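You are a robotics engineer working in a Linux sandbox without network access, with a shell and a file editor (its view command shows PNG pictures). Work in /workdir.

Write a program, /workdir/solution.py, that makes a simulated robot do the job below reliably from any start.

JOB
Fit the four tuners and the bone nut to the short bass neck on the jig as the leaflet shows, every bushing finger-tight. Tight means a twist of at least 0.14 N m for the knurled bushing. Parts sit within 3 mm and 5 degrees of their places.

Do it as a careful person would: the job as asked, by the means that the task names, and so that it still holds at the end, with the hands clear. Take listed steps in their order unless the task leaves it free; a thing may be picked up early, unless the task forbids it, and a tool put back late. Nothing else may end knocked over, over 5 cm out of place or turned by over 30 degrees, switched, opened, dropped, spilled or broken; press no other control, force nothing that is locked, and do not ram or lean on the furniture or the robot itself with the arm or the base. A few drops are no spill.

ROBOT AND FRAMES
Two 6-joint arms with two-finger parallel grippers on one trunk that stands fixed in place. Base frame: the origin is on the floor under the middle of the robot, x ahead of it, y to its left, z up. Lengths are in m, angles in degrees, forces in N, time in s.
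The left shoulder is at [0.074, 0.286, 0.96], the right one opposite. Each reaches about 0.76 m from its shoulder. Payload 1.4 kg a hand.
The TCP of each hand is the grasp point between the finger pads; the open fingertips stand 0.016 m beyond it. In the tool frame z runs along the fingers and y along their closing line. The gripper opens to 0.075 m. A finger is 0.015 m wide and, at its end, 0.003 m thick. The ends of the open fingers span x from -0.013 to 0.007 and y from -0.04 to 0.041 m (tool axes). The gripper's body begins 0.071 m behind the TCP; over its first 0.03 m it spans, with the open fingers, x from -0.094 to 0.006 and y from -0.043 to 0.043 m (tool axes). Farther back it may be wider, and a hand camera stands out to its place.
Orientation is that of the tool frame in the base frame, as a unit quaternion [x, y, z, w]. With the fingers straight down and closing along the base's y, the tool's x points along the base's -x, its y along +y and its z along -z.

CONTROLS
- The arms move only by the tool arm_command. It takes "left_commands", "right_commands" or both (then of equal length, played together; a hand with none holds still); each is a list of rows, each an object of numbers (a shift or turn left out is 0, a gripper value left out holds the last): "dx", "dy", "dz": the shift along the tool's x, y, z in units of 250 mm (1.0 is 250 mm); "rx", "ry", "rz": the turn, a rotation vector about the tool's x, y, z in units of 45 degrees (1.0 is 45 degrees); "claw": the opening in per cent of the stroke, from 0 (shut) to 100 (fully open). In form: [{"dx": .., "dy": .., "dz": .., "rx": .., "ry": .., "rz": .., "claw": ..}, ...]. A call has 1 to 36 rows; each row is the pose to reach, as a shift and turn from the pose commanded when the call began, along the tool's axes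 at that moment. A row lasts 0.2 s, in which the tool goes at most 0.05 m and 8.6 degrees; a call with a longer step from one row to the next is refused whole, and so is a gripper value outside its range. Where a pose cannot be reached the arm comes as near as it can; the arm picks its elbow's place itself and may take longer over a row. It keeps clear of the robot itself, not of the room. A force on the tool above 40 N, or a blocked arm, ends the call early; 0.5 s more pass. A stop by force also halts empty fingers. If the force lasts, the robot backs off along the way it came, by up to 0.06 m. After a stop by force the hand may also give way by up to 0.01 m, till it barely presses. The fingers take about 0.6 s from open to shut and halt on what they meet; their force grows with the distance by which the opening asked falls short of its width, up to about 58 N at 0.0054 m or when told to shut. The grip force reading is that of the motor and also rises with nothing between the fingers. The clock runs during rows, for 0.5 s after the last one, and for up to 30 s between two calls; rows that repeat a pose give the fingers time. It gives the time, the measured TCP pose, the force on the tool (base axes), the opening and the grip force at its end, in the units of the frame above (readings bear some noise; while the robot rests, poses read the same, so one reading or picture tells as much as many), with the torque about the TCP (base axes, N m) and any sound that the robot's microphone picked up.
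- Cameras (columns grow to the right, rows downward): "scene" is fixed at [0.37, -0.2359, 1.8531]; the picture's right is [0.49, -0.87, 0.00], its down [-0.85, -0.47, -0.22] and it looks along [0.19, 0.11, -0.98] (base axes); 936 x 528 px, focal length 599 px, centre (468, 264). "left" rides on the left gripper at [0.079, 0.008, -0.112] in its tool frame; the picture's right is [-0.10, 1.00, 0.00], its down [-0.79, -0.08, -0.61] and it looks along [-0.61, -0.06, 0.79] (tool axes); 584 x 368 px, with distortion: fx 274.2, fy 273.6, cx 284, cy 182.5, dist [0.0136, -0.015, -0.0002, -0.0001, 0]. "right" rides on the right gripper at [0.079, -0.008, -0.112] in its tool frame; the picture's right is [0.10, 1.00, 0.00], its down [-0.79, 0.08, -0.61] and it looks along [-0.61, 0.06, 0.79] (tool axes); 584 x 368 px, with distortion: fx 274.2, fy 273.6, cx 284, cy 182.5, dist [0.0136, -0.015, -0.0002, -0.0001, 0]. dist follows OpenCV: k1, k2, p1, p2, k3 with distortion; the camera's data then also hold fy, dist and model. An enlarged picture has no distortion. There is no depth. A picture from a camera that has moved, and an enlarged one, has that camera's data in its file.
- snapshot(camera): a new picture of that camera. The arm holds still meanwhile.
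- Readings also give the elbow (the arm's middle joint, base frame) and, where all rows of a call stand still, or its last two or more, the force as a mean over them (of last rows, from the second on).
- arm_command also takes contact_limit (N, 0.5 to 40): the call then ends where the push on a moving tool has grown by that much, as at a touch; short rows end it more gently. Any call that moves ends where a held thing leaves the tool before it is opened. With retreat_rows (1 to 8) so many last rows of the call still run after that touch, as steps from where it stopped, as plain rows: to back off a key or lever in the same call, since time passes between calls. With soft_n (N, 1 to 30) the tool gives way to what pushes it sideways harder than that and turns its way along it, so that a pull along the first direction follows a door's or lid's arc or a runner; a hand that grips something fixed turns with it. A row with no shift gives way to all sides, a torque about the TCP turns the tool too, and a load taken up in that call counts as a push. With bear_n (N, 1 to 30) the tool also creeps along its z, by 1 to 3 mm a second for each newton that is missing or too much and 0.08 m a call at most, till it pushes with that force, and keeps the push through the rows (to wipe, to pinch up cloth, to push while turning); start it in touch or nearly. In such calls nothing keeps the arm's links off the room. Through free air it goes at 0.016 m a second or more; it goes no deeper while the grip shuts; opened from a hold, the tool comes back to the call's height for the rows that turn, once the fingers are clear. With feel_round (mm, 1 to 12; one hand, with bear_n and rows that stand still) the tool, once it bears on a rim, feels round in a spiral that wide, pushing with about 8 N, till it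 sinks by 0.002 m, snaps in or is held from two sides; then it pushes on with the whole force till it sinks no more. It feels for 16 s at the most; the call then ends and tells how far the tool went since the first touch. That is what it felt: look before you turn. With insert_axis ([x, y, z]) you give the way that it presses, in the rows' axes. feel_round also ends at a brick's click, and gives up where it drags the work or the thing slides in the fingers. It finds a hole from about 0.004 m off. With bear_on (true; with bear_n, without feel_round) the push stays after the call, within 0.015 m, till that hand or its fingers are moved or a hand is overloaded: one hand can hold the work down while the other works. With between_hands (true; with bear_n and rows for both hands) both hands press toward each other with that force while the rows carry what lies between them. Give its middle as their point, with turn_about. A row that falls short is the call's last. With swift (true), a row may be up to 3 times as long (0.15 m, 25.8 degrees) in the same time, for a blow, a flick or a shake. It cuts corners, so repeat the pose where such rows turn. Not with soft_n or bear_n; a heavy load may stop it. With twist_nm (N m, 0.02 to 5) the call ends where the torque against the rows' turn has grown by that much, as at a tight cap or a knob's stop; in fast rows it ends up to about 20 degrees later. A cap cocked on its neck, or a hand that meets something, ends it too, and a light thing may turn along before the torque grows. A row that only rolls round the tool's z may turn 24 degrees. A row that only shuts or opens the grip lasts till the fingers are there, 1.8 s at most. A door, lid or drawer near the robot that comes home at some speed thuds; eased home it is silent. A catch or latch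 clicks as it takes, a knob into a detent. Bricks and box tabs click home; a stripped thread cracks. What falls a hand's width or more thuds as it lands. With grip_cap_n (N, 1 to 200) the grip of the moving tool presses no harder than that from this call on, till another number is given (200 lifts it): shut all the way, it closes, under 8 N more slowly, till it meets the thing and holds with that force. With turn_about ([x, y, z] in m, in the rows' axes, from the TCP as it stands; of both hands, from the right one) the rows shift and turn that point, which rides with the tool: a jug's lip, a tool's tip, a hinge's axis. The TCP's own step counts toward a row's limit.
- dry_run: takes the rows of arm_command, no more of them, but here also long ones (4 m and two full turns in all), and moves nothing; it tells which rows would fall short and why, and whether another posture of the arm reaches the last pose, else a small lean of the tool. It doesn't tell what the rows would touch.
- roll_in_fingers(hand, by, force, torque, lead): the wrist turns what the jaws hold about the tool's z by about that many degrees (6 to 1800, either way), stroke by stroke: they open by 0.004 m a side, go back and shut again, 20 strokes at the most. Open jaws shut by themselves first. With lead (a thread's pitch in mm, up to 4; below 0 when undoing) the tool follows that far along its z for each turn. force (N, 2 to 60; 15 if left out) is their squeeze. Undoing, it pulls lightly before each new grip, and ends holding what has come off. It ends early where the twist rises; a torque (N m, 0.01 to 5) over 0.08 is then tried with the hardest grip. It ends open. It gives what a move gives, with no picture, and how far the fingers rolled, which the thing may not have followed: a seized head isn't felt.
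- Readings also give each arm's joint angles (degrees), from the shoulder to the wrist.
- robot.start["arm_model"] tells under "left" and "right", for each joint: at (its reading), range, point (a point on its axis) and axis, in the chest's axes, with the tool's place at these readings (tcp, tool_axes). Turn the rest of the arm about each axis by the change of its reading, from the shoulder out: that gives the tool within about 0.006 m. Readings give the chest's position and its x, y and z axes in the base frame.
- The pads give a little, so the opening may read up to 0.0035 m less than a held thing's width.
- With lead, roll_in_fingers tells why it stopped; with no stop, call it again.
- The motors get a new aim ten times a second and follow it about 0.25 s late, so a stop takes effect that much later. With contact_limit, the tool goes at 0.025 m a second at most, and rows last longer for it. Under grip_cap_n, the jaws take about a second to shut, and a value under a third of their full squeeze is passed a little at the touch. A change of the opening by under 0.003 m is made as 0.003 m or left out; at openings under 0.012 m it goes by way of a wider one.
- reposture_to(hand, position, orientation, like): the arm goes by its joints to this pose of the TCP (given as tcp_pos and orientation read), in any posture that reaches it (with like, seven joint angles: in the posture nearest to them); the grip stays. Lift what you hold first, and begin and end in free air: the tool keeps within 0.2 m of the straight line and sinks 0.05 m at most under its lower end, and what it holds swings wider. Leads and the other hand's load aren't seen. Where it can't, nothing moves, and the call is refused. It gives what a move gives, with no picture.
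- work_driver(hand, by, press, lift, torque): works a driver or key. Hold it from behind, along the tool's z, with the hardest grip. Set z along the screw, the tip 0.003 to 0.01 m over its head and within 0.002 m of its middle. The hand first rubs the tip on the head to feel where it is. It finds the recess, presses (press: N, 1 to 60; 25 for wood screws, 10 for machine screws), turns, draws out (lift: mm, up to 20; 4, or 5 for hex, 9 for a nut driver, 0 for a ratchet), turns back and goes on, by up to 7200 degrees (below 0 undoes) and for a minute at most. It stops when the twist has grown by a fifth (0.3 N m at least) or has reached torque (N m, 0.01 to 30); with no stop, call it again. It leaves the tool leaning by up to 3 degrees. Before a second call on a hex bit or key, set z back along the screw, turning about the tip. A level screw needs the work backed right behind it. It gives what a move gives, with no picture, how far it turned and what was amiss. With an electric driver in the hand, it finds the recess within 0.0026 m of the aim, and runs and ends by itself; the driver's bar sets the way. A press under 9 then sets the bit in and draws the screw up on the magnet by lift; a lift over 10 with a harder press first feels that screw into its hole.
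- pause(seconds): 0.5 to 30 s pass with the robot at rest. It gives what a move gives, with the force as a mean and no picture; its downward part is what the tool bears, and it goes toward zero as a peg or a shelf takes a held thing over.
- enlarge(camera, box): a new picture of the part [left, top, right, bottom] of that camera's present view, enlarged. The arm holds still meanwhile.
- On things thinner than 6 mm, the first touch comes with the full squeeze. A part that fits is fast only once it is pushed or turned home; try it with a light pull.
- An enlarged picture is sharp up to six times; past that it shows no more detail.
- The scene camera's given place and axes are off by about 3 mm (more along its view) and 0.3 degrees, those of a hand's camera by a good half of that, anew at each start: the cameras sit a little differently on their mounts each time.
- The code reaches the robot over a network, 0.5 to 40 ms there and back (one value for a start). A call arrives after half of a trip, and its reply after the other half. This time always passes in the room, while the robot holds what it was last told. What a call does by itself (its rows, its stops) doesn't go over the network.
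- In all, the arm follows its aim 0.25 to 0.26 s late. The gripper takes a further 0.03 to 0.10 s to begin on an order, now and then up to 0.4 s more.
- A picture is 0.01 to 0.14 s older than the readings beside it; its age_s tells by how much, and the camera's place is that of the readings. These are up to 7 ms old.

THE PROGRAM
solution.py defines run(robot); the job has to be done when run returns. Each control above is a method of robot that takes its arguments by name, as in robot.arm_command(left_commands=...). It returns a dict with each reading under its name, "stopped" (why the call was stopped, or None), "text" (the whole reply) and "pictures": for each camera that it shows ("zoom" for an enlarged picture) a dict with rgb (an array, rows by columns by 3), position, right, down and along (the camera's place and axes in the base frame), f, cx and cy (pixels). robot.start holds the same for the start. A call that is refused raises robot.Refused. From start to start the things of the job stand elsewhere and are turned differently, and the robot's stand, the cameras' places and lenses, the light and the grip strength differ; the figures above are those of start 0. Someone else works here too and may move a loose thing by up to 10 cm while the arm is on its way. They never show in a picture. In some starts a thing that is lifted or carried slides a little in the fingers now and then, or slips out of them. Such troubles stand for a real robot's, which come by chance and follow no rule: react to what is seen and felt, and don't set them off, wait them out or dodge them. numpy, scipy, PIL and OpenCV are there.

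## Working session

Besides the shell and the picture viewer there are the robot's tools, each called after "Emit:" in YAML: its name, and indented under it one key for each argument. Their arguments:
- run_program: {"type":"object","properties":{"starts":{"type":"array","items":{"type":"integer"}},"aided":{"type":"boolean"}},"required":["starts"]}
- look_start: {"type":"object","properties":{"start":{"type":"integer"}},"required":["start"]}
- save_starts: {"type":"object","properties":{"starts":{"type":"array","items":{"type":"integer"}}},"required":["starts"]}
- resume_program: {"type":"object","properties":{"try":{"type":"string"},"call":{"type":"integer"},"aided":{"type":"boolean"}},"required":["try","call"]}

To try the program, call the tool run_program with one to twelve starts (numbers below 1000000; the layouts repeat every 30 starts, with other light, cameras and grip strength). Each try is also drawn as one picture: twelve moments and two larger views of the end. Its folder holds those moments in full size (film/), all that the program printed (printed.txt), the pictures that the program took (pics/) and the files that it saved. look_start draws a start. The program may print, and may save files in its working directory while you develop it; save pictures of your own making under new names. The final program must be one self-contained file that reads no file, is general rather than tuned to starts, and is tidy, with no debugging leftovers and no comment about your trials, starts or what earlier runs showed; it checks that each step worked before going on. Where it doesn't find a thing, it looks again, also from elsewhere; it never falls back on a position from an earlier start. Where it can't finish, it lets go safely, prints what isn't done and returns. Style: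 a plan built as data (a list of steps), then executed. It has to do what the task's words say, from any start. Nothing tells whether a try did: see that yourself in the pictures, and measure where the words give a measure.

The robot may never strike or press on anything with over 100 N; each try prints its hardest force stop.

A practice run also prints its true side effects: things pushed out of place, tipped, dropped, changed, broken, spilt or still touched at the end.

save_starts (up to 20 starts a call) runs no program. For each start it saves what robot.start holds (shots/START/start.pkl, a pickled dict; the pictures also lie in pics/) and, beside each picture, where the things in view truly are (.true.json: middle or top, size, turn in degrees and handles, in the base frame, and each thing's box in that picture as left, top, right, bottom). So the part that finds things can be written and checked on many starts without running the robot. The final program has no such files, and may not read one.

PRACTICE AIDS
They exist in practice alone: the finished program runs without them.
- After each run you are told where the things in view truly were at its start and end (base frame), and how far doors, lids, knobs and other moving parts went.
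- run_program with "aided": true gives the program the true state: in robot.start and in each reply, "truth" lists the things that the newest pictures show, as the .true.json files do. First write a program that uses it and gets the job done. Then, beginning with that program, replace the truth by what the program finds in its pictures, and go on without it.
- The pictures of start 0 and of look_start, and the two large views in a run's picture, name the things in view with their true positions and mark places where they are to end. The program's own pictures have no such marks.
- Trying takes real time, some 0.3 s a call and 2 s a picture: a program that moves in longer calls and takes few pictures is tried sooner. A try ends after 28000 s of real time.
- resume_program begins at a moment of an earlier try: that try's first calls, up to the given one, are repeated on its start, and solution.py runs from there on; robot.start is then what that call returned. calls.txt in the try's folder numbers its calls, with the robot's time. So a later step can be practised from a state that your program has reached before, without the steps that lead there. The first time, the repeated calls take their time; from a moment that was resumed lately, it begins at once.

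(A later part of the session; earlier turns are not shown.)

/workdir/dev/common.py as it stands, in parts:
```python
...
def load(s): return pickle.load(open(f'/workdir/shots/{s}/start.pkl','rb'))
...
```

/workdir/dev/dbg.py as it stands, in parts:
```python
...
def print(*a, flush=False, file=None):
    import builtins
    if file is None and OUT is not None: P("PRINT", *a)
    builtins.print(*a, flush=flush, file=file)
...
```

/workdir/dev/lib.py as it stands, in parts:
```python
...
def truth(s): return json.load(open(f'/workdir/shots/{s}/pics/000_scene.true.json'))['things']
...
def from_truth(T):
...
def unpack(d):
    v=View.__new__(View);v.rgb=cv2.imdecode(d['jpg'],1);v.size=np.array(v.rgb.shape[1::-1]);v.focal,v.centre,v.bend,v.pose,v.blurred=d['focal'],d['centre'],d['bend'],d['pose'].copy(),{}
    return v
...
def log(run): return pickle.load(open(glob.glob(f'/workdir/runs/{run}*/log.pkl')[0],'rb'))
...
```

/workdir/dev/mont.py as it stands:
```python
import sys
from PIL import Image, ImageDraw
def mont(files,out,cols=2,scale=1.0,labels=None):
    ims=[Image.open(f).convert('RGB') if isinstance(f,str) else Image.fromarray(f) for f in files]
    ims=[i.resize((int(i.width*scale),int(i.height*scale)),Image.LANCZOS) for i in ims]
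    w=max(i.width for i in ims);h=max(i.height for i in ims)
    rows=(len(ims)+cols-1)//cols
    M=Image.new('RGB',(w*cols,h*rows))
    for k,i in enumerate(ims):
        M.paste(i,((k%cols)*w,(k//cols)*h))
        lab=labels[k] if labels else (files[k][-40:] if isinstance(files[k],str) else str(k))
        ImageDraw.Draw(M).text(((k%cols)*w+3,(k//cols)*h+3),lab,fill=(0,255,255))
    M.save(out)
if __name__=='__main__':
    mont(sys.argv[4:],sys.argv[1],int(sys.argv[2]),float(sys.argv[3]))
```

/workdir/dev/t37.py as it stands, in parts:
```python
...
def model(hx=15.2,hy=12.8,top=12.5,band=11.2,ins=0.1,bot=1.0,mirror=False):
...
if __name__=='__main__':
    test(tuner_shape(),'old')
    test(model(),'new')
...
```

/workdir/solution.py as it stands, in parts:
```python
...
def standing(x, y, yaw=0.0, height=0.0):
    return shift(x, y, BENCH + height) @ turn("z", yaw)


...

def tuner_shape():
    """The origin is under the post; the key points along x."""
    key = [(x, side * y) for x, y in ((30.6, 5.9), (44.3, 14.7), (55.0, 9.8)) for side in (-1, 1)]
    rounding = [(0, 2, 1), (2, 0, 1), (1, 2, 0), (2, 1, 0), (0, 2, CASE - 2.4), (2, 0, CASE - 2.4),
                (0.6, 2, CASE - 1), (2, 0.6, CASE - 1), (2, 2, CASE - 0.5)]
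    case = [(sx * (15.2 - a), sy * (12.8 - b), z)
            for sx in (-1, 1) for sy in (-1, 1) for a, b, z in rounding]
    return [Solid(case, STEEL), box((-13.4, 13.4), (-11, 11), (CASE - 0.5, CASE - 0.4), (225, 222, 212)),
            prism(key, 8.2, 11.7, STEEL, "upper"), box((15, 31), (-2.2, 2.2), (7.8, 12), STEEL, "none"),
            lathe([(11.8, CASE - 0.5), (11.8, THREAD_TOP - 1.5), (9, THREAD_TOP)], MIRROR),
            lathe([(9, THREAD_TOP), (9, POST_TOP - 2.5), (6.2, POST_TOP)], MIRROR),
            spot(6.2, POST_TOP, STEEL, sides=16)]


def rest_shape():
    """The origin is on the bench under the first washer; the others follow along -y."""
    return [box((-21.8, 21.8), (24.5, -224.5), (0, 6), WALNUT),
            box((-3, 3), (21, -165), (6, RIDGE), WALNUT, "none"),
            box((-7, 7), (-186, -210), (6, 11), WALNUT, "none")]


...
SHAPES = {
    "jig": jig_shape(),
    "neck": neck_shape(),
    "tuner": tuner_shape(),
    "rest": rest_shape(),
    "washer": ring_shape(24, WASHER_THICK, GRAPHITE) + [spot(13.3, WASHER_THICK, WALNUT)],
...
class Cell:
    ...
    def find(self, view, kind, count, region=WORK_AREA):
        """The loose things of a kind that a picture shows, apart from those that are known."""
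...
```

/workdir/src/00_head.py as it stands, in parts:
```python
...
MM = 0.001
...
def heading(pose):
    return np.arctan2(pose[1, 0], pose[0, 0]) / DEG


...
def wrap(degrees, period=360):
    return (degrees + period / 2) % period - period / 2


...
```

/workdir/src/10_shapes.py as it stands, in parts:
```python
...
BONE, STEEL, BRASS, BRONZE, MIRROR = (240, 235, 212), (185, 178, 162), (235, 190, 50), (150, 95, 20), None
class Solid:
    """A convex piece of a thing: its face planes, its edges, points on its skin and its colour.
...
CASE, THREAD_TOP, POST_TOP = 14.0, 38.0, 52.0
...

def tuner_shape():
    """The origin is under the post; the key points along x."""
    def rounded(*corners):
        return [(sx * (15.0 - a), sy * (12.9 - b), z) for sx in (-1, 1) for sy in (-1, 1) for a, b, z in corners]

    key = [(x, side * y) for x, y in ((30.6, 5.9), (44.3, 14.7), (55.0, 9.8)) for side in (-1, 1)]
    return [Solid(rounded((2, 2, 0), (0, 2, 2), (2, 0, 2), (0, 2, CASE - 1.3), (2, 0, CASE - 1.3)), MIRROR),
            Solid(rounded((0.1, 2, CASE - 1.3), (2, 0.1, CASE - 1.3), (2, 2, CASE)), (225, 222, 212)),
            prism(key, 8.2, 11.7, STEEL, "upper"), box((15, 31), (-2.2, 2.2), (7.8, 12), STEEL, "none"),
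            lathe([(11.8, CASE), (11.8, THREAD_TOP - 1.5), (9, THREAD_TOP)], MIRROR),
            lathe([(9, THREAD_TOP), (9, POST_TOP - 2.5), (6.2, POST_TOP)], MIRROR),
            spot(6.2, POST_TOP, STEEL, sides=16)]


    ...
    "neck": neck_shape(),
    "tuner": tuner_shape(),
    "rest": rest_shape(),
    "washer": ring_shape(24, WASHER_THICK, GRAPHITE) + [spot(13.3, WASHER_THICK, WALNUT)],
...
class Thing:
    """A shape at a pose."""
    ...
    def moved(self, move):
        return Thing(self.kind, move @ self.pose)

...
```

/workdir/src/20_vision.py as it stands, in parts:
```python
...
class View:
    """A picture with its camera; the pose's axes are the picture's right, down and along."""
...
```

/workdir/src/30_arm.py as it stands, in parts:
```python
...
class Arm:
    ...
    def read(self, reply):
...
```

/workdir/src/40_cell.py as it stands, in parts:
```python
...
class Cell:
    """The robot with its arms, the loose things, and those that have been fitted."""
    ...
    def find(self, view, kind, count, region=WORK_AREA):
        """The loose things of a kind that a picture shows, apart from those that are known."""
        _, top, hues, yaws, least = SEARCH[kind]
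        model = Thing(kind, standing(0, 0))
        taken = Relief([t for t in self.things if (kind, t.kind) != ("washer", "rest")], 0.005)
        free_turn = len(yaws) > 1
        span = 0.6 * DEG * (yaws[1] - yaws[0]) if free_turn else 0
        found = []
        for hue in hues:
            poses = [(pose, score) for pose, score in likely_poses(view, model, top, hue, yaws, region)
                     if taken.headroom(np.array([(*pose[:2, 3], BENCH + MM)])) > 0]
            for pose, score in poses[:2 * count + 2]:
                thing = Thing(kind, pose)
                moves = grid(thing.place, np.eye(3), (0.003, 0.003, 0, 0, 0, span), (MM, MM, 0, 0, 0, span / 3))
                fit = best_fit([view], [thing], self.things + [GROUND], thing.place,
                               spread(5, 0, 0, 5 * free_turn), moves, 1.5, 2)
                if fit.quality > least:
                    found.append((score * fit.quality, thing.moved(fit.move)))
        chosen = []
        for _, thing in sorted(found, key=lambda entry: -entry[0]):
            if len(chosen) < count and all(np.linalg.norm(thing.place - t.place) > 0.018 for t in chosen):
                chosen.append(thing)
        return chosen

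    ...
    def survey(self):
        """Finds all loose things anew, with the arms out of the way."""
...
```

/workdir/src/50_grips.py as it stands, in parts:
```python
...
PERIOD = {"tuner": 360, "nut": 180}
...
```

```bash
cd /workdir; for r in 2 3 9; do echo "== $r"; python - <<EOF
import re
L=open('runs/024_start$r/log.txt').read().split('\n')
row=''
for l in L:
    if 'SWEEP' in l: print(row); row=l[:60]+'\n   '
    m=re.search(r'STROKE f(\d+) (\w+) w (\S+) start \[(.*?)\] (\d+) .* h (\S+) twist (\S+)',l)
    if m: row+=' %s%s'%({'0':'I','20':'','200':'H'}[m.group(1)],m.group(7).replace('0.','.'))+('x%s'%m.group(5) if m.group(5)!='1' else '')+('(%s)'%m.group(6) if m.group(1)=='20' else '')
    if 'HALT' in l and row: row+=' HALT'
    if 'PRINT' in l and row: row+=' '+l
print(row)
EOF
done; grep -B14 "do not get round" runs/024_start9/log.txt | cut -c1-170
```

```text
== 2

[501 646s] SWEEP left lean 52 yaw 66..-54
    I.05x3 .08(6.2) .11(4.9) .13(4.8) .12(4.6) .13(4.1) .11(4.1) .10(3.8) .10(3.3) .09(3.1) .14(2.9) .14(2.7) .12(2.4) .08(2.0) .07(1.4) .13(1.4) .11(0.9) .11(0.7) .11(0.3) H.12 HALT Nonex4(0.5) H.38 H.21 H.18 H.19 H.23
[644 1038s] SWEEP left lean 56 yaw 60..-60
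    I.05x2 .13(5.7) .12(4.9) .07(5.1) .10(4.7) .11(4.1) .14(4.0) .13(3.7) .12(3.4) .07(2.9) .12(2.7) .15(2.3) .11(1.9) .10(1.9) .12(1.4) .12(1.5) .11(0.8) .09(0.4) H.10 .11x2(0.6) H.35 H.26
[781 1407s] SWEEP left lean 56 yaw 60..-66
    I.06 .10x2(5.2) .08(5.1) .12(4.9) .09(4.5) .09(4.1) .10(3.8) .09(3.6) .08(3.4) .08(3.0) .05(2.7) .11(2.0) .10(1.8) .07(1.6) .10(1.3) .07(0.6) H.07 .07(1.2) .11(0.0) H.08 HALT None(0.5) H.52 H.38x2
[902 1778s] SWEEP left lean 52 yaw 54..-66
    I.05 .05(5.6) .10(5.3) .10(5.1) .06(4.8) .14(4.4) .07(4.2) .12(3.9) .08(3.4) .08(3.3) .10x3(2.9) .11(3.0) .13(2.4) .10(2.1) .10(1.7) .10(1.1) .09(0.8) .11(0.6) H.08 .18(0.1) H.25 H.29
== 3

[676 820s] SWEEP left lean 44 yaw 78..-54
    I.05 .10x2(5.8) .09(5.6) .05(4.9) .07(4.9) .08(5.0) .12(4.0) .04(3.6) .01(3.9) .01(2.9) .13(2.9) .08(2.1) .13(1.8) .06(1.4) .10(1.9) .05(0.6) H.05 .10(0.9) HALT None(-0.1) H.46 H.52
[776 1126s] SWEEP left lean 48 yaw 78..-66
    I.04 .05x2(5.8) -.03(5.3) .10(4.9) -.00(4.5) -.01(4.2) .03(3.9) .04(3.7) .05(2.9) .07(3.0) .06(2.4) .04(1.9) .06(1.6) .06(1.2) .07(0.7) H.08 .14(0.7) H.39 H.27x3
[876 1440s] SWEEP left lean 48 yaw 72..-72
    I.06x2 .02(5.7) .04(5.1) .01(5.1) .03(4.7) .05(4.3) .04(3.9) .02(3.7) .02(3.2) .02(2.8) .02(2.4) .01(2.0) .07(1.6) .06(1.1) -.01(0.8) .06(0.4) H.29 H.37x2
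[996 1795s] SWEEP left lean 48 yaw 72..-72
    I.01 .10(6.0) .08(5.3) .03(5.2) .06(5.0) .08(4.5) .08(4.2) .13(4.0) .03(3.7) .10(3.4) .00x3(3.1) -.03x2(2.0) .07(2.2) .08(1.8) .09(1.2) .03(0.6) H.08 H.05 H.09 H.08 H.12 H.17 H.37x2 H.36
== 9

[801 1037s] SWEEP left lean 64 yaw 48..-54
    I.05 .08x2(6.1) .06(5.8) .05(5.5) .11(5.3) .08(4.9) .08(4.8) .13(4.5) .07(4.1) .10(3.9) .08(3.7) .07(3.4) .13(3.0) .05(2.7) .12(2.0) .09x2(1.9) .12(2.0) .10(1.7) .09(1.0) .09x3(-0.0) [882 1301s] PRINT bushing 1 tight: the fingers do not get round the bushing
[895 1313s] SWEEP left lean 68 yaw 36..-60
    I.02x4 .07(0.9) .08(-0.3) H.01 .08(1.1) .12(-0.1) H.29 H.48
[982 1494s] SWEEP left lean 56 yaw 36..-54
    I.05x2 .08(5.7) .07(5.1) .10(5.2) .08(5.0) .12(4.6) .10(4.5) .03(4.4) .09(4.0) .08(3.9) .10(3.5) .09(3.1) .09(3.1) .08(2.6) .11(2.5) .11(2.6) .11(2.1) .05(2.0) .08(1.7) .04(1.5) .11(1.2) .08(1.1) .16(0.8) .08(0.4) H.08 .13(0.8) HALT None(-0.2) H.40 H.39
[1124 1870s] SWEEP left lean 56 yaw 30..-54
    I.04 .08(5.8) .13(4.9) .10(5.1) .05(5.0) .10(4.8) .09(4.4) .11(4.4) .05(4.1) .14(3.9) .03(3.7) .09(3.3) .10(2.9) .02(2.9) .09(2.6) .08(2.7) .06(2.3) .12(2.1) .05(2.0) .09(1.9) .12(1.7) .12(1.2) .08(1.1) .10(0.9) .10(0.5) .10(0.3) H.05 .16x2(-0.1) H.35x3 H.27
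[1277 2263s] SWEEP left lean 56 yaw 24..-54
    I.04 .14(5.4) .12(5.3) .10(4.6) .07(4.8) .11(5.1) .13(4.0) .12(4.5) .09(4.3) .07(4.0) .10(3.7) .11(3.5) .10(2.8) .11x2(2.7) .12(3.3) .11(3.0) .11(2.6) .16(2.3) .13(2.3) .06(1.5) .10(1.6) .05(2.0) .15(1.8) .11(1.5) .07(1.1) .14(0.9) .09(0.2) H.05x2 .14(0.3) H.02x2 .15(0.7) .14(-0.2) H.34 H.15 H.17 H.21
[859 1240s] STROKE f20 long w 19.8 start [ 2.3 -1.4 -0.8] 1 trim [-1.1 -3.5  0.2] end [1.5 0.4 0.6] h 2.0 twist 0.12
[861 1245s] look l [ 0.   0.  -0.3  0.   0.  -0. ] q 0.49 n 442 cpu 0.2
[862 1251s] STROKE f20 long w 20.2 start [-0.8 -0.2 -1.6] 1 trim [-1.4 -3.6 -0.5] end [0.8 0.4 1.4] h 1.7 twist 0.10
[864 1256s] look l [-0.1  0.1 -0.   0.   0.  -0. ] q 0.50 n 440 cpu 0.3
[865 1263s] STROKE f20 long w 20.2 start [-1.8  1.  -2.2] 1 trim [-2.1 -3.2 -1.4] end [1.4 0.6 0.7] h 1.0 twist 0.09
[867 1268s] look l [-0.2 -0.1 -0.  -0.  -0.   0. ] q 0.52 n 470 cpu 0.2
[869 1272s] look l [ 0.3  0.9  0.1 -0.  -0.  -0. ] q 0.48 n 447 cpu 0.5
[871 1275s] look l [ 0.3 -0.6  0.8 -0.   0.  -0. ] q 0.48 n 431 cpu 0.4
[872 1282s] STROKE f20 long w 19.8 start [-2.5  0.9 -2.8] 3 trim [-1.7 -2.9 -2.2] end [ 1.2  0.3 -0.6] h -0.0 twist 0.09
[874 1287s] look l [-0.2 -0.1 -0.7  0.1 -0.1  0.1] q 0.53 n 473 cpu 0.2
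[876 1290s] look l [ 0.2  1.4 -0.1 -0.  -0.  -0. ] q 0.49 n 456 cpu 0.3
[878 1294s] look l [-0.1 -0.4  0.8  0.  -0.   0. ] q 0.55 n 461 cpu 0.3
[880 1298s] look l [-0.1 -0.  -0.5  0.   0.   0. ] q 0.47 n 449 cpu 0.4
[882 1301s] look l [ 0.2 -0.4  0.6 -0.1  0.  -0. ] q 0.49 n 422 cpu 0.4
[882 1301s] PRINT bushing 1 tight: the fingers do not get round the bushing
```

```bash
cd /workdir; for r in 2 3; do awk '/STEP the nut/{f=1} f' runs/024_start$r/log.txt | cut -c1-140 | grep -v " look" | tail -32; echo; done; cd dev; python - <<'EOF'
from lib import *
for r in (2,3,9):
    print([e['n'] for e in log('024_start%d'%r) if e['view']][-6:])
EOF
```

```text
[980 2045s] STEP the nut in its slot
[980 2045s] LEG nut right 591,-51 y0 l32 -> 396,-168 y90 l32 w 38.0 tilt 0 stage cost 7.0 cpu 0.7
[983 2059s]  refit nut [ 0.7 -0.3  0.   0.  -0.  -0.2] q 0.70 n 57 at [ -59.7 -415.2   -0. ]
[984 2060s]  settle [ 3.1  0.5  4.9 -0.  -0.4 -0.4] -> [ 2.   0.9  3.9 -0.1 -0.2  0.1] 1 steps 
[986 2062s]  refit nut [-0.4 -0.1 -0.  -0.  -0.   0. ] q 0.67 n 62 at [ -60.1 -415.4   -0. ]
[987 2064s]  settle [ 1.9  1.1 -4.6 -0.1 -0.1  0.2] -> [ 1.2  0.4 -0.1 -0.2  0.1  0.1] 1 steps 
[988 2067s]  fingers 31.0 -> 37.1  16 N
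[991 2072s]  refit nut [ 0.1 -0.1 -1.  -0.   0.1 -0.2] q 0.52 n 63 at [-258.7 -524.9   16.3]
[992 2074s]  settle [ 5.8  1.9 -1.3  1.6 -2.3  0.7] -> [ 0.6 -0.1  2.6  0.6 -0.8 -0.5] 1 steps 
[993 2076s]  press [ -6.   -1.4 -11.7  -0.4   1.8  -0. ] of 12.4 F [-1.8, -0.5, 3.4] part [ 396.3 -159.7    0.6]
[995 2078s]  fingers 53.1 -> 53.0  0 N
[996 2080s] LEG nut left 393,-159 y1 l32 -> 645,184 y-0 l32 w 4.8 tilt 0.0 last cost 0.6 cpu 0.1
[999 2093s]  refit nut [ 0.9 -0.3  0.  -0.   0.  -0.1] q 0.80 n 50 at [-261.1 -525.1   -0. ]
[999 2093s]  settle [ 0.7 -1.4  1.6 -0.4 -0.4  0.2]
[1001 2095s]  refit nut [-0.3 -0.4 -0.   0.  -0.   0.3] q 0.31 n 45 at [-261.5 -525.5   -0. ]
[1009 2105s]  settle [ 0.7 -0.1 -8.6  0.1 -0.2  0.4] -> [ 1.  -1.9  4.6 -0.   1.  -0.1] 8 steps FAILED
[1010 2107s]  fingers 0.0 -> 3.9  30 N
[1013 2112s]  refit nut [0. 0. 0. 0. 0. 0.] q 0.20 n 28 at [ -16.3 -173.8   73.6]
[1015 2115s]  settle [  9.6  -7.3 -14.6  -0.5  -1.8  -1.6] -> [ 0.9 -0.2  0.9  1.2  0.2  0.1] 2 steps 
[1016 2115s]  refit nut [-0.  -0.1  0.1 -0.   0.   0.2] q 0.37 n 27 at [ -11.3 -180.4   56.8]
[1016 2115s]  settle [ 0.7  0.1  2.2  1.2  0.3 -0.1]
[1017 2118s]  press [-2.8  1.7 -7.8  0.2  0.8  0.1] of 8.8 F [-0.7, 0.1, 2.5] part [645.9 185.3  49. ]
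[1018 2118s]  refit nut [-0.  -0.  -0.   0.  -0.  -0.1] q 0.56 n 25 at [ -14.1 -179.2   49.2]
[1020 2121s]  fingers 18.0 -> 17.9  0 N
[1022 2122s]  refit nut [0. 0. 0. 0. 0. 0.] q 0.15 n 38 at [ -12. -180.   48.]
[1024 2126s]  fingers 29.9 -> 30.0  0 N
[1026 2133s] LEFT []

[1106 2132s] LEG nut left 345,-81 y0 l20 -> 600,229 y0 l20 w 4.8 tilt 0.0 last cost 0.4 cpu 0.1
[1109 2144s]  refit nut [ 0.6 -0.5  0.  -0.  -0.   0. ] q 0.83 n 50 at [-267.2 -490.6    0. ]
[1110 2146s]  settle [ 2.2 -3.   3.6 -0.6 -0.2  0.3] -> [ 2.1 -1.7  3.  -0.3 -0.1  0.1] 1 steps 
[1112 2148s]  refit nut [ 0.1  0.   0.  -0.   0.   0.3] q 0.81 n 51 at [-267.1 -490.5    0. ]
[1113 2149s]  settle [ 1.7 -0.2 -5.7  0.1  0.2  0.5] -> [-0.2  0.1 -0.8 -0.1  0.9  0.2] 1 steps 
[1114 2152s]  fingers 0.0 -> 3.9  34 N
[1117 2157s]  refit nut [-0.   0.  -0.1  0.  -0.   0. ] q 0.71 n 36 at [  -8.2 -174.9   79.3]
[1124 2165s]  settle [  3.6  -5.9 -20.3   0.2  -1.2  -0.9] -> [ 1.   0.3 -0.5  0.4 -0.7  0.2] 7 steps 
[1125 2165s]  refit nut [-0.  -0.1 -0.1 -0.  -0.   0.3] q 0.48 n 36 at [ -11.1 -181.8   59. ]
[1127 2168s]  settle [ 1.3  1.5  0.   0.4 -0.7  0. ] -> [-0.1  0.4  0.4  0.1 -0.4 -0.1] 2 steps 
[1128 2168s]  refit nut [-0.  -0.  -0.1 -0.  -0.   0.1] q 0.51 n 35 at [  -9.8 -181.    58.9]
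[1129 2170s]  settle [-0.2  0.8  0.1  0.1 -0.4 -0.2] -> [-0.1  0.4  0.1 -0.1 -0.4  0.3] 1 steps 
[1130 2170s]  refit nut [-0.   0.  -0.1  0.  -0.   0. ] q 0.52 n 34 at [  -9.8 -180.8   59. ]
[1130 2170s]  settle [-0.1  0.6 -0.  -0.1 -0.4  0.3]
[1131 2173s]  press [-1.5 -0.  -6.   0.1  0.6 -0. ] of 11.0 F [-3.0, 0.5, 3.2] part [601.8 228.7  53. ]
[1132 2173s]  refit nut [-0.1 -0.  -0.3  0.  -0.1 -0. ] q 0.48 n 34 at [ -11.5 -180.8   52.8]
[1134 2174s]  refit nut [-0.  -0.  -0.1  0.  -0.1 -0. ] q 0.48 n 36 at [ -13.  -180.5   56.5]
[1140 2182s]  settle [ 2.3  0.4  2.5 -0.2 -0.7  0.4] -> [ 0.2 -0.1  1.3  0.1 -0.3 -0.4] 6 steps 
[1141 2182s]  refit nut [-0.  -0.  -0.1  0.  -0.  -0. ] q 0.51 n 36 at [ -10.6 -180.4   57.4]
[1141 2182s]  settle [ 0.3  0.2  1.6  0.  -0.2 -0.3]
[1142 2184s]  press [-1.5  0.5 -5.   0.2  0.5  0. ] of 9.4 F [0.4, 0.5, 3.9] part [601.  229.6  52.4]
[1143 2184s]  refit nut [-0. -0.  0.  0. -0. -0.] q 0.58 n 36 at [ -12.1 -180.1   52.6]
[1145 2186s]  refit nut [-0.   0.   0.   0.  -0.  -0.2] q 0.83 n 37 at [ -17.  -179.2   53.7]
[1149 2190s]  settle [ 4.8 -0.7  5.3 -0.3 -1.4 -0.1] -> [ 1.1 -0.1  0.2 -0.3 -0.8  0.1] 4 steps 
[1150 2190s]  refit nut [-0.  -0.  -0.   0.  -0.   0.1] q 0.51 n 36 at [ -11.8 -180.1   59.1]
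[1150 2190s]  settle [ 1.1 -0.1 -0.1 -0.3 -0.8 -0. ]
[1151 2193s]  press [ -2.9   0.5 -11.2   0.1   1.2   0. ] of 11.1 F [-4.6, 1.0, 1.5] part [598.2 229.9  47.9]
[1152 2193s]  refit nut [ 0.   0.1  0.   0.  -0.  -0.2] q 0.84 n 31 at [ -15.2 -179.6   47.9]
[1154 2196s]  fingers 18.0 -> 17.9  0 N
[1156 2197s]  refit nut [-0.   0.2 -0.  -0.   0.   0. ] q 0.78 n 41 at [ -12.  -179.8   48. ]
[1158 2200s]  fingers 29.9 -> 29.9  0 N
[1160 2207s] LEFT []

[999, 1001, 1013, 1016, 1018, 1022]
[1141, 1143, 1145, 1150, 1152, 1156]
[1450, 1452, 1454, 1459, 1461, 1465]
```

```bash
cd /workdir/dev; cat > t40.py <<'EOF'
from lib import *
np.set_printoptions(precision=2,linewidth=220,formatter={'float':lambda x:'%5.2f'%x if abs(x)>0.045 else '    .'})
def show(r,a,b):
    S=pickle.load(open(glob.glob(f'/workdir/runs/{r}*/sends.pkl')[0],'rb'))
    for s in S:
        if a<=s['n']<=b: print(s['n'],s['by'][0][:6].ljust(6),'q2 %3.0f'%s['q0'][2],'daim',s['aims'][-1]-s['aim0'],'moved',s['q1']-s['q0'],'lag',s['aims'][-1]-s['q1'],'bias',s['bias'][1:4])
if __name__=='__main__':
    show(sys.argv[1],int(sys.argv[2]),int(sys.argv[3]))
EOF
python t40.py 024_start2 1000 1009; echo; python t40.py 024_start3 35 47; echo; python t40.py 024_start3 52 59;  cd ..; for r in 2 3 9; do grep -c "steps" runs/024_start$r/log.txt; grep -c FAILED runs/024_start$r/log.txt; done
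```

```text
1000 follow q2  46 daim [    .  4.77  0.52 -3.00 -0.84 -0.78] moved [ 0.11  3.71  0.64 -3.56     .  0.09] lag [-0.14  2.02 -0.30 -0.23  0.07 -0.09] bias [    .  0.45     .]
1002 step   q2  47 daim [ 0.11  0.27  0.64 -1.19  0.92  0.95] moved [    .  1.02     . -0.51  0.10  0.10] lag [-0.05  1.27  0.33 -0.92  0.90  0.76] bias [    .  0.45     .]
1003 step   q2  47 daim [    . -1.54     . -0.18  0.18  0.18] moved [    . -0.08  0.25 -0.51  0.11  0.10] lag [    . -0.19  0.08 -0.59  0.98  0.84] bias [    .  0.45     .]
1004 step   q2  47 daim [ 0.56 -0.08  0.25  0.57  1.01  0.58] moved [ 0.29     .  0.54 -0.06  1.21  0.59] lag [ 0.24 -0.30 -0.20  0.05  0.78  0.83] bias [    .  0.45     .]
1005 step   q2  47 daim [-0.93 -2.02  0.54 -1.16 -2.56 -1.73] moved [-0.39 -1.04  0.89 -1.14 -1.01 -0.49] lag [-0.30 -1.28 -0.55     . -0.76 -0.41] bias [    .  0.45     .]
1006 step   q2  48 daim [-0.42  1.11  0.89  0.06 -1.40 -0.63] moved [-0.45  0.06  0.71 -0.07 -1.58 -0.41] lag [-0.27 -0.23 -0.37  0.17 -0.59 -0.64] bias [ 0.10  0.45  0.11]
1007 step   q2  49 daim [ 0.94  0.06 -0.57 -0.07  2.52  1.69] moved [ 0.36     . -0.05  0.05  0.88  0.61] lag [ 0.31 -0.15 -0.90     .  1.06  0.44] bias [ 0.10  0.45  0.11]
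1008 step   q2  49 daim [ 0.43     .  1.23 -1.38  1.39 -1.21] moved [ 0.55     .     .     .  1.61 -0.10] lag [ 0.18 -0.16  0.33 -1.34  0.83 -0.67] bias [ 0.10  0.45  0.11]
1009 step   q2  49 daim [-0.20     .     . -0.18 -0.70  0.70] moved [    .  0.05  0.73 -1.19     .  0.10] lag [    . -0.21 -0.40 -0.34  0.12 -0.07] bias [ 0.10  0.45  0.11]

35 step   q2  50 daim [    .     .     .  0.94 -1.90 -0.85] moved [    . -0.07  0.14 -0.07 -0.71 -0.50] lag [    . -0.43 -0.39  0.76 -0.68 -0.40] bias [    .     .     .]
37 step   q2  50 daim [    . -0.07  0.14  0.18  0.60  1.58] moved [    .  0.05     .  0.47     .  0.70] lag [ 0.07 -0.55 -0.21  0.47 -0.08  0.48] bias [    .     .     .]
38 step   q2  50 daim [    .  0.05     . -1.70     . -0.48] moved [    .     .     . -0.59     . -0.10] lag [ 0.09 -0.48 -0.29 -0.65 -0.09  0.11] bias [    .     .     .]
39 step   q2  50 daim [    .     .     .  1.44 -0.84 -0.95] moved [    .  0.05 -0.08  0.55 -0.29 -0.30] lag [ 0.09 -0.55 -0.17  0.24 -0.64 -0.54] bias [    .     .  0.06]
40 step   q2  50 daim [    .  0.05 -0.08 -1.41  0.57  0.54] moved [-0.05     . -0.10  0.08     .  0.10] lag [ 0.11 -0.54 -0.16 -1.26 -0.06 -0.11] bias [    .     .     .]
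41 step   q2  50 daim [-0.05     . -0.10 -0.18     .  1.02] moved [ 0.05     .  0.09 -0.69     .  0.10] lag [    . -0.46 -0.34 -0.75 -0.09  0.81] bias [    .     .     .]
42 step   q2  50 daim [ 0.05     .  0.09  1.64     . -0.82] moved [    . -0.05  0.08  0.05     . -0.10] lag [    . -0.45 -0.33  0.84 -0.07  0.09] bias [    .     .     .]
43 step   q2  50 daim [    . -0.05  0.08  0.18     . -0.86] moved [    .  0.06 -0.11  1.01     . -0.50] lag [ 0.06 -0.56 -0.14     . -0.07 -0.27] bias [    .     .     .]
44 step   q2  50 daim [    .  0.06 -0.11 -1.66     .  1.18] moved [    .  0.05 -0.08 -0.21     .  0.20] lag [ 0.08 -0.55 -0.17 -1.44 -0.08  0.71] bias [    .     .     .]
46 step   q2  50 daim [    .  0.05 -0.08 -0.18     .  0.18] moved [    .     .     . -0.19     .  0.20] lag [    . -0.47 -0.25 -1.44 -0.06  0.69] bias [    .     . -0.12]
47 step   q2  50 daim [    .     .     . -0.18     . -1.52] moved [    .     .     . -0.40     . -0.40] lag [ 0.06 -0.50 -0.25 -1.22 -0.07 -0.43] bias [    .     . -0.18]

52 step   q2  50 daim [    .  3.23  0.49 -2.18     .  0.75] moved [    .  0.77  0.09 -0.79 -0.10  0.40] lag [ 0.06  0.87 -0.34 -0.59     .  0.45] bias [    .     . -0.20]
53 step   q2  50 daim [    . -3.57  0.09  1.40 -0.10 -0.37] moved [    . -0.35     .  0.31     .     .] lag [    . -2.35 -0.28  0.50 -0.07  0.07] bias [-0.07     . -0.12]
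54 step   q2  50 daim [    .  1.73     .  0.18     . -1.02] moved [    .     .  0.07  0.30     . -0.50] lag [ 0.09 -0.65 -0.32  0.38 -0.08 -0.45] bias [-0.12     . -0.10]
55 step   q2  50 daim [    .     .  0.07 -1.65     .  1.37] moved [    .  0.05 -0.06 -0.48     .  0.20] lag [    . -0.66 -0.19 -0.78 -0.07  0.72] bias [-0.12     . -0.10]
56 step   q2  50 daim [    .  0.05 -0.06  1.51     .  0.18] moved [    . -0.09  0.17     .     .  0.30] lag [ 0.10 -0.53 -0.43  0.76 -0.06  0.60] bias [-0.12     . -0.06]
57 step   q2  50 daim [    . -0.09  0.17  0.18     .  0.18] moved [    .     . -0.10  0.63     .  0.20] lag [ 0.07 -0.66 -0.15  0.32 -0.08  0.58] bias [-0.12     . -0.06]
58 step   q2  50 daim [    .     . -0.10 -1.71     . -0.49] moved [    .     .  0.21 -0.39     . -0.10] lag [ 0.06 -0.63 -0.47 -1.00 -0.07  0.19] bias [-0.12     . -0.08]
59 step   q2  51 daim [    . -2.01  0.21 -0.21     . -0.10] moved [ 0.10 -0.11     . -0.29  0.10     .] lag [    . -2.53 -0.25 -0.92 -0.17  0.09] bias [-0.12     . -0.08]
93
11
114
16
125
30
```

```bash
cd /workdir; for k in tuner neck washer bushing nut; do for r in 0 2 3 9; do grep -B1 "STEP" runs/024_start$r/log.txt | grep "refit $k" | sed 's/.*refit//' | cut -c1-70; done; done | paste - - | column -t -s$'\t'; cat dev/t22.py; sed -n 1,14p dev/t15.py
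```

```text
from lib import *
L=pickle.load(open('layouts.pkl','rb'))
def ngrip(y,beta,lam,sign):
    # pads either side of the neck
    return shift(NECK_AXIS*MM,y*MM,0.022)@turn('y',-beta)@turn('z',90*sign)@turn('y',180-lam)@shift(z=-0.008)
for s in (0,9,11,18,6,12,2,1,7,3):
    T={k:p for k,p in L[s]};goal=T['jig']@shift(z=.023);print(s,(goal[:2,3]*1000).round(),end=': ')
    for side in(-1,1):
        best=None
        for beta in range(0,50,2):
            for y in (-270,-300,-330):
                for lam in range(-40,41,5):
                    for sign in(-1,1):
                        g=ngrip(y,beta,lam,sign);r=min(room(joints_for(side,p@g)) for p in(T['neck'],shift(z=.07)@T['neck'],goal,shift(z=.04)@goal))
                        if r>8 and (best is None or (beta==best[0] and r>best[-1])): best=(beta,y,lam,sign,round(r))
            if best: break
        print('LR'[side>0],best,end='  ')
    print()
from lib import *
def mosaic(T):
    rgb=np.vstack([np.hstack([T[3*i+j]['rgb'] for j in range(3)]) for i in range(3)])
    return View(dict(T[0],rgb=rgb))
LOOKS={"jig":(22,(-1,0,0),range(-12,13,3),2,1),
 "neck":(24,(.8,.55,-.3),range(-42,43,3),3,1),
 "rest":(6,(-.6,-.6,-.4),range(-45,46,3),3,1),
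 "tuner":(12,(-.3,.2,.9),range(0,360,10),8,4),
 "nut":(NUT_HIGH,(0,.4,.9),range(0,180,10),5,1),
 "bushing":(BUSHING_HIGH,(.35,0,-1),[0],8,4),
 "washer":(17,(-1,0,1),[0],8,4)}
REG=((0.28,-0.68),(0.80,0.66))
if __name__=='__main__':
  for s in map(int,sys.argv[1:]):bash: column: command not found
```

```bash
cd /workdir; for k in tuner neck washer bushing nut; do for r in 0 2 3 9; do grep -B1 "STEP" runs/024_start$r/log.txt | grep "refit $k" | sed 's/.*refit//; s/ at.*//' | tr -s ' '; done; done | paste - - - ; cat > dev/t41.py <<'EOF'
from lib import *
def mosaic(T):
    rgb=np.vstack([np.hstack([T[3*i+j]['rgb'] for j in range(3)]) for i in range(3)])
    return View(dict(T[0],rgb=rgb))
class R: start=pickle.load(open('../shots/0/start.pkl','rb'))
LAY=pickle.load(open('layouts.pkl','rb'))
def panos():
    for s in range(20):
        f=f'../runs/009_start{s}/tiles.pkl'
        if glob.glob(f): yield s,mosaic(pickle.load(open(f,'rb')))
    for s in (0,2,3,9): yield s,unpack([e for e in log('024_start%d'%s) if e['tag']=='panorama'][0]['view'])
if __name__=='__main__':
  for s,v in panos():
    c=Cell(R);c.park=lambda a:None;c.panorama=lambda:v;t0=time.time();c.survey()
    TR=from_truth(truth(s));off=[t for t in TR if t.kind=='neck'][0].place-[t for t in c.loose if t.kind=='neck'][0].place
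    out=[]
    for k in('tuner','bushing','washer','nut'):
        T=[t for t in c.loose if t.kind==k];E=[min(((np.linalg.norm(t.place+off-u.place)/MM,abs(wrap(heading(t.pose)-heading(u.pose),180)) if k in PERIOD else 0) for u in TR if u.kind==k),default=(99,0)) for t in T]
        out.append('%s %d %.1fmm %.1f'%(k,len(T),*np.max(E,0)) if T else k+' NONE')
    print(s,' | '.join(out),'%.0fs'%(time.time()-t0),flush=True)
EOF
cd dev; python t41.py
```

```text
 tuner [-0.3 0.3 -0.6 0. -0.3 -0.4] q 0.60 n 127	 tuner [-0.1 0.6 -0.3 -0.1 -0.2 -0.4] q 0.62 n 138	 tuner [ 0.1 -0.4 0.4 0.1 0.1 0.2] q 0.70 n 125
 tuner [ 0.1 -0.3 0.5 0. 0.4 0.2] q 0.71 n 112	 tuner [ 0.2 0.1 0.4 0.1 0.1 -0. ] q 0.60 n 129	 tuner [ 0.1 -0.2 0.3 0.1 0.1 0.6] q 0.61 n 121
 tuner [ 0. 0.4 0.1 0.1 0. -0.1] q 0.72 n 131	 tuner [-0.4 -0.2 -0.5 0.1 -0.4 -0.1] q 0.63 n 143	 tuner [ 0. 0.4 0.1 0. 0.1 -0.4] q 0.52 n 122
 tuner [ 0.1 0.2 0.1 0. 0.1 -0. ] q 0.60 n 125	 tuner [-0.1 -0.4 -0.1 0.2 0. 0.1] q 0.56 n 122	 tuner [-0. -0.6 0. 0.1 -0. -0. ] q 0.53 n 121
 tuner [-0.3 -0.3 -0.5 0.1 -0.2 0.1] q 0.65 n 123	 tuner [-0.5 -0.1 -0.8 0.1 -0.4 -0. ] q 0.66 n 129	 tuner [-0.2 0.4 -0.5 -0.1 -0.3 -0.5] q 0.67 n 120
 tuner [-0.1 0.3 -0.4 -0. -0.3 -0.5] q 0.56 n 134	 neck [ 1.8 -0.6 0.4 -0.2 0.3 -0.3] q 0.70 n 225	 neck [-0.1 -0.7 -0.6 -0.1 -0.2 -0.4] q 0.80 n 239
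 neck [-0.3 0.3 2.1 0.5 -0.3 -0.2] q 0.76 n 197	 washer [ 0. 0. 0.3 0. 0. -0. ] q 0.67 n 28	 washer [ 0. 0. 0.5 -0. 0. -0. ] q 0.87 n 26
 washer [ 0. 0. -0.2 -0. -0. 0. ] q 0.83 n 33	 washer [-0. -0. -0.2 -0. -0. -0. ] q 0.84 n 28	 washer [-0. -0. 0.3 -0. -0. 0. ] q 0.66 n 28
 washer [ 0. 0. -0.3 -0. -0. -0. ] q 0.86 n 29	 washer [ 0. -0. -0.3 0. -0. -0. ] q 0.90 n 28	 washer [-0. -0. 0.2 -0. -0. 0. ] q 0.71 n 40
 washer [-0. -0. 0.2 0. -0. 0. ] q 0.92 n 27	 washer [-0. -0. 0.2 0. 0. 0. ] q 0.94 n 23	 washer [ 0. 0. -0.1 -0. -0. -0. ] q 0.89 n 25
 washer [ 0. 0. 0.5 0. 0. -0. ] q 0.91 n 25	 bushing [-0. 0. 0.4 -0. 0. -0. ] q 0.67 n 60	 bushing [ 0. 0. 0.6 -0. 0. -0. ] q 0.72 n 57
 bushing [ 0. 0. 0. -0. 0. 0.] q 0.70 n 67	 bushing [ 0. 0. 0.2 -0. 0. 0. ] q 0.67 n 70	 bushing [ 0. 0. 0.2 -0. -0. 0. ] q 0.68 n 56
 bushing [ 0. 0. -0.4 -0. -0. 0. ] q 0.61 n 47	 bushing [-0. 0. 0.4 -0. 0. 0. ] q 0.60 n 64	 bushing [-0. 0. 0.5 -0. 0. 0. ] q 0.64 n 64
 bushing [ 0. 0. 0.9 -0. 0. 0. ] q 0.63 n 55	 bushing [ 0. 0. 0.6 -0. 0. 0. ] q 0.58 n 50	 bushing [-0. 0. 0.6 -0. 0. 0. ] q 0.72 n 51
 bushing [-0. -0. 0.7 0. 0. 0. ] q 0.58 n 60		
0 tuner 4 4.2mm 2.2 | bushing 4 5.4mm 0.0 | washer 4 3.7mm 0.0 | nut 1 5.2mm 0.3 8s
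1 tuner 4 3.7mm 1.2 | bushing 4 2.2mm 0.0 | washer 4 2.1mm 0.0 | nut 1 2.1mm 0.3 8s
2 tuner 4 3.6mm 3.1 | bushing 4 3.8mm 0.0 | washer 4 3.0mm 0.0 | nut 1 2.2mm 0.1 8s
3 tuner 4 3.4mm 2.0 | bushing 4 2.1mm 0.0 | washer 4 2.0mm 0.0 | nut 1 2.0mm 1.7 7s
4 tuner 4 2.5mm 0.5 | bushing 4 3.2mm 0.0 | washer 4 2.3mm 0.0 | nut 1 1.5mm 0.1 7s
5 tuner 4 2.7mm 0.4 | bushing 4 3.8mm 0.0 | washer 4 3.3mm 0.0 | nut 1 3.4mm 0.0 7s
6 tuner 4 3.3mm 0.5 | bushing 4 5.4mm 0.0 | washer 4 4.0mm 0.0 | nut 1 4.2mm 0.6 8s
7 tuner 4 5.2mm 2.8 | bushing 4 7.3mm 0.0 | washer 4 5.4mm 0.0 | nut 1 4.6mm 0.5 8s
8 tuner 4 2.1mm 0.5 | bushing 4 2.7mm 0.0 | washer 4 2.3mm 0.0 | nut 1 2.0mm 0.3 7s
10 tuner 4 3.2mm 2.0 | bushing 4 5.7mm 0.0 | washer 4 3.0mm 0.0 | nut 1 4.2mm 0.2 7s
11 tuner 4 3.0mm 2.2 | bushing 4 1.9mm 0.0 | washer 4 2.0mm 0.0 | nut 1 2.0mm 0.5 7s
14 tuner 4 1.6mm 0.5 | bushing 4 2.4mm 0.0 | washer 4 1.9mm 0.0 | nut 1 0.8mm 0.6 7s
0 tuner 4 4.2mm 2.2 | bushing 4 5.4mm 0.0 | washer 4 3.7mm 0.0 | nut 1 5.1mm 0.3 7s
2 tuner 4 3.6mm 3.1 | bushing 4 3.7mm 0.0 | washer 4 3.0mm 0.0 | nut 1 2.2mm 0.1 7s
3 tuner 4 3.4mm 2.0 | bushing 4 2.1mm 0.0 | washer 4 2.0mm 0.0 | nut 1 2.0mm 1.8 7s
9 tuner 4 2.8mm 2.8 | bushing 4 2.0mm 0.0 | washer 4 1.6mm 0.0 | nut 1 1.6mm 0.4 7s
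```

```bash
cd /workdir/dev; cat > t42.py <<'EOF'
from t41 import *
from t37 import model
import re
old=open('../runs/024_start3/solution.py').read();G=dict(globals());exec(old[old.index('def tuner_shape'):old.index('def rest_shape')].replace('CASE','13.0'),G)
M={'old':G['tuner_shape'](),'new':tuner_shape(),'steel':model(top=14,band=12.7,bot=2,hx=15,hy=12.9)}
for s,v in list(panos())[:12]:
    TR=[t for t in from_truth(truth(s)) if t.kind=='tuner'];row=[]
    for k,m in M.items():
        SHAPES['tuner']=m;c=Cell(R);T=c.find(v,'tuner',4)
        e=[wrap(heading(min(T,key=lambda t:np.linalg.norm(t.place-u.place)).pose)-heading(u.pose)) for u in TR];row.append(k+str(np.round(e,1)))
    print(s,*row,flush=True)
EOF
python t42.py
```

```text
0 old[-0.5 -0.2 -1.  -0.3] new[ 1.  -1.9  2.2 -0. ] steel[-0.6 -0.7  2.2 -0. ]
1 old[ 1.   0.   0.2 -0.1] new[-1.2 -1.   0.3 -0.2] steel[-1.4 -0.1  0.3 -0.2]
2 old[-0.7 -0.3 -0.9 -0.7] new[-3.1 -2.5 -0.   1.5] steel[-0.7 -0.3  0.  -2.6]
3 old[-0.1 -0.4 -0.3 -0.2] new[-0.4 -0.5 -1.6 -2. ] steel[-0.3 -0.5 -0.2 -0.2]
4 old[-0.3 -0.1 -0.5  1.3] new[-0.4  0.1 -0.5 -0.2] steel[-1.8  0.  -2.6 -0.5]
5 old[-0.  -0.5 -0.5 -0.2] new[ 0.3 -0.1 -0.4 -0.4] steel[ 0.2 -0.  -0.4 -0.4]
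6 old[-0.3 -0.3 -1.3 -0.4] new[-0.3 -0.4 -0.1 -0.5] steel[-0.4 -0.4 -0.2 -1.2]
7 old[-0.6 -0.8 -1.1 -0.6] new[-0.9 -2.8 -1.1 -2.8] steel[-0.8 -2.8 -1.1 -2.8]
8 old[ 0.1 -0.5  0.5 -1.1] new[-0.1 -0.3  0.5  0.4] steel[-1.8 -0.2  0.4  0.3]
10 old[ 0.3  0.1 -0.1  0.4] new[-1.7 -2.   0.7 -1.8] steel[-1.7 -2.1  0.5 -1.8]
11 old[ 0.4 -0.1 -0.4 -0.4] new[ 0.1 -2.2 -0.3 -0.8] steel[ 0.1 -2.4 -0.3 -0.8]
14 old[0.8 0.5 0.3 0.9] new[ 0.5  0.4  0.5 -0.3] steel[ 0.3 57.3  2.5 -0.1]
```

```bash
cd /workdir; python - <<'EOF'
s=open('src/10_shapes.py').read()
s=s.replace('''def tuner_shape():
    """The origin is under the post; the key points along x."""
''','''def tuner_shape(dull):
    """The origin is under the post; the key points along x.  The lid shines, but for a dull margin."""
''')
s=s.replace('''            Solid(rounded((0.1, 2, CASE - 1.3), (2, 0.1, CASE - 1.3), (2, 2, CASE)), (225, 222, 212)),
''','''            Solid(rounded((dull, 2, CASE - 1.3), (2, dull, CASE - 1.3), (2, 2, CASE)), (225, 222, 212)),
''')
s=s.replace('''    "tuner": tuner_shape(),
''','''    "tuner": tuner_shape(0.1),
    "tuner from above": tuner_shape(1.7),
''')
open('src/10_shapes.py','w').write(s)
s=open('src/40_cell.py').read()
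s=s.replace('''        model = Thing(kind, standing(0, 0))
''','''        model = Thing("tuner from above" if kind == "tuner" else kind, standing(0, 0))
''').replace('''                thing = Thing(kind, pose)
''','''                thing = Thing(model.kind, pose)
''').replace("found.append((score * fit.quality, thing.moved(fit.move)))","found.append((score * fit.quality, Thing(kind, fit.move @ pose)))")
open('src/40_cell.py','w').write(s)
EOF
cd dev; cat > t42.py <<'EOF'
from t41 import *
import re
old=open('../runs/024_start3/solution.py').read();G=dict(globals());exec(old[old.index('def tuner_shape'):old.index('def rest_shape')].replace('CASE','13.0'),G)
st=tuner_shape(1.7);st[0].colour=STEEL
M={'old':G['tuner_shape'](),'new':tuner_shape(1.7),'steel':st}
for s,v in list(panos())[:12]:
    TR=[t for t in from_truth(truth(s)) if t.kind=='tuner'];row=[]
    for k,m in M.items():
        SHAPES['tuner from above']=m;c=Cell(R);T=c.find(v,'tuner',4)
        e=[wrap(heading(min(T,key=lambda t:np.linalg.norm(t.place-u.place)).pose)-heading(u.pose)) for u in TR];row.append(k+str(np.round(e,1)))
    print(s,*row,flush=True)
EOF
python t42.py
```

```text
0 old[-0.5 -0.2 -1.  -0.3] new[-0.5 -0.4 -1.   0. ] steel[-0.5 -0.3 -1.3 -0. ]
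1 old[ 1.   0.   0.2 -0.1] new[ 0.5 -0.1  0.2 -0.1] steel[ 1.3 -0.1  0.2 -0.1]
2 old[-0.7 -0.3 -0.9 -0.7] new[-0.6 -0.3  0.  -0.8] steel[-0.7 -0.3  0.1 -0.8]
3 old[-0.1 -0.4 -0.3 -0.2] new[-0.1 -0.3 -0.3 -0.1] steel[ 0.  -0.3 -0.2 -0.1]
4 old[-0.3 -0.1 -0.5  1.3] new[-0.2 -0.  -0.3  0.2] steel[-0.2 -0.  -0.3  0.3]
5 old[-0.  -0.5 -0.5 -0.2] new[-0.2  0.  -0.2 -0.2] steel[-0.3 -0.  -0.2 -0.2]
6 old[-0.3 -0.3 -1.3 -0.4] new[-0.3 -0.2 -0.3 -0.5] steel[-0.6 -0.2 -0.4 -0.6]
7 old[-0.6 -0.8 -1.1 -0.6] new[-0.6 -0.7 -1.1 -0.5] steel[-0.6 -0.7 -1.1 -0.5]
8 old[ 0.1 -0.5  0.5 -1.1] new[ 0.2 -0.1  0.2 -0. ] steel[ 0.6 -0.2  0.4 -0.3]
10 old[ 0.3  0.1 -0.1  0.4] new[ 0.3  0.2 -0.1  0.6] steel[ 0.3  0.1 -0.1  0.5]
11 old[ 0.4 -0.1 -0.4 -0.4] new[ 0.3 -0.2 -0.5 -0.4] steel[ 0.3 -0.2 -0.4 -0.4]
14 old[0.8 0.5 0.3 0.9] new[0.3 0.1 0.3 0.2] steel[ 0.2 -0.  -0.5  0. ]
```

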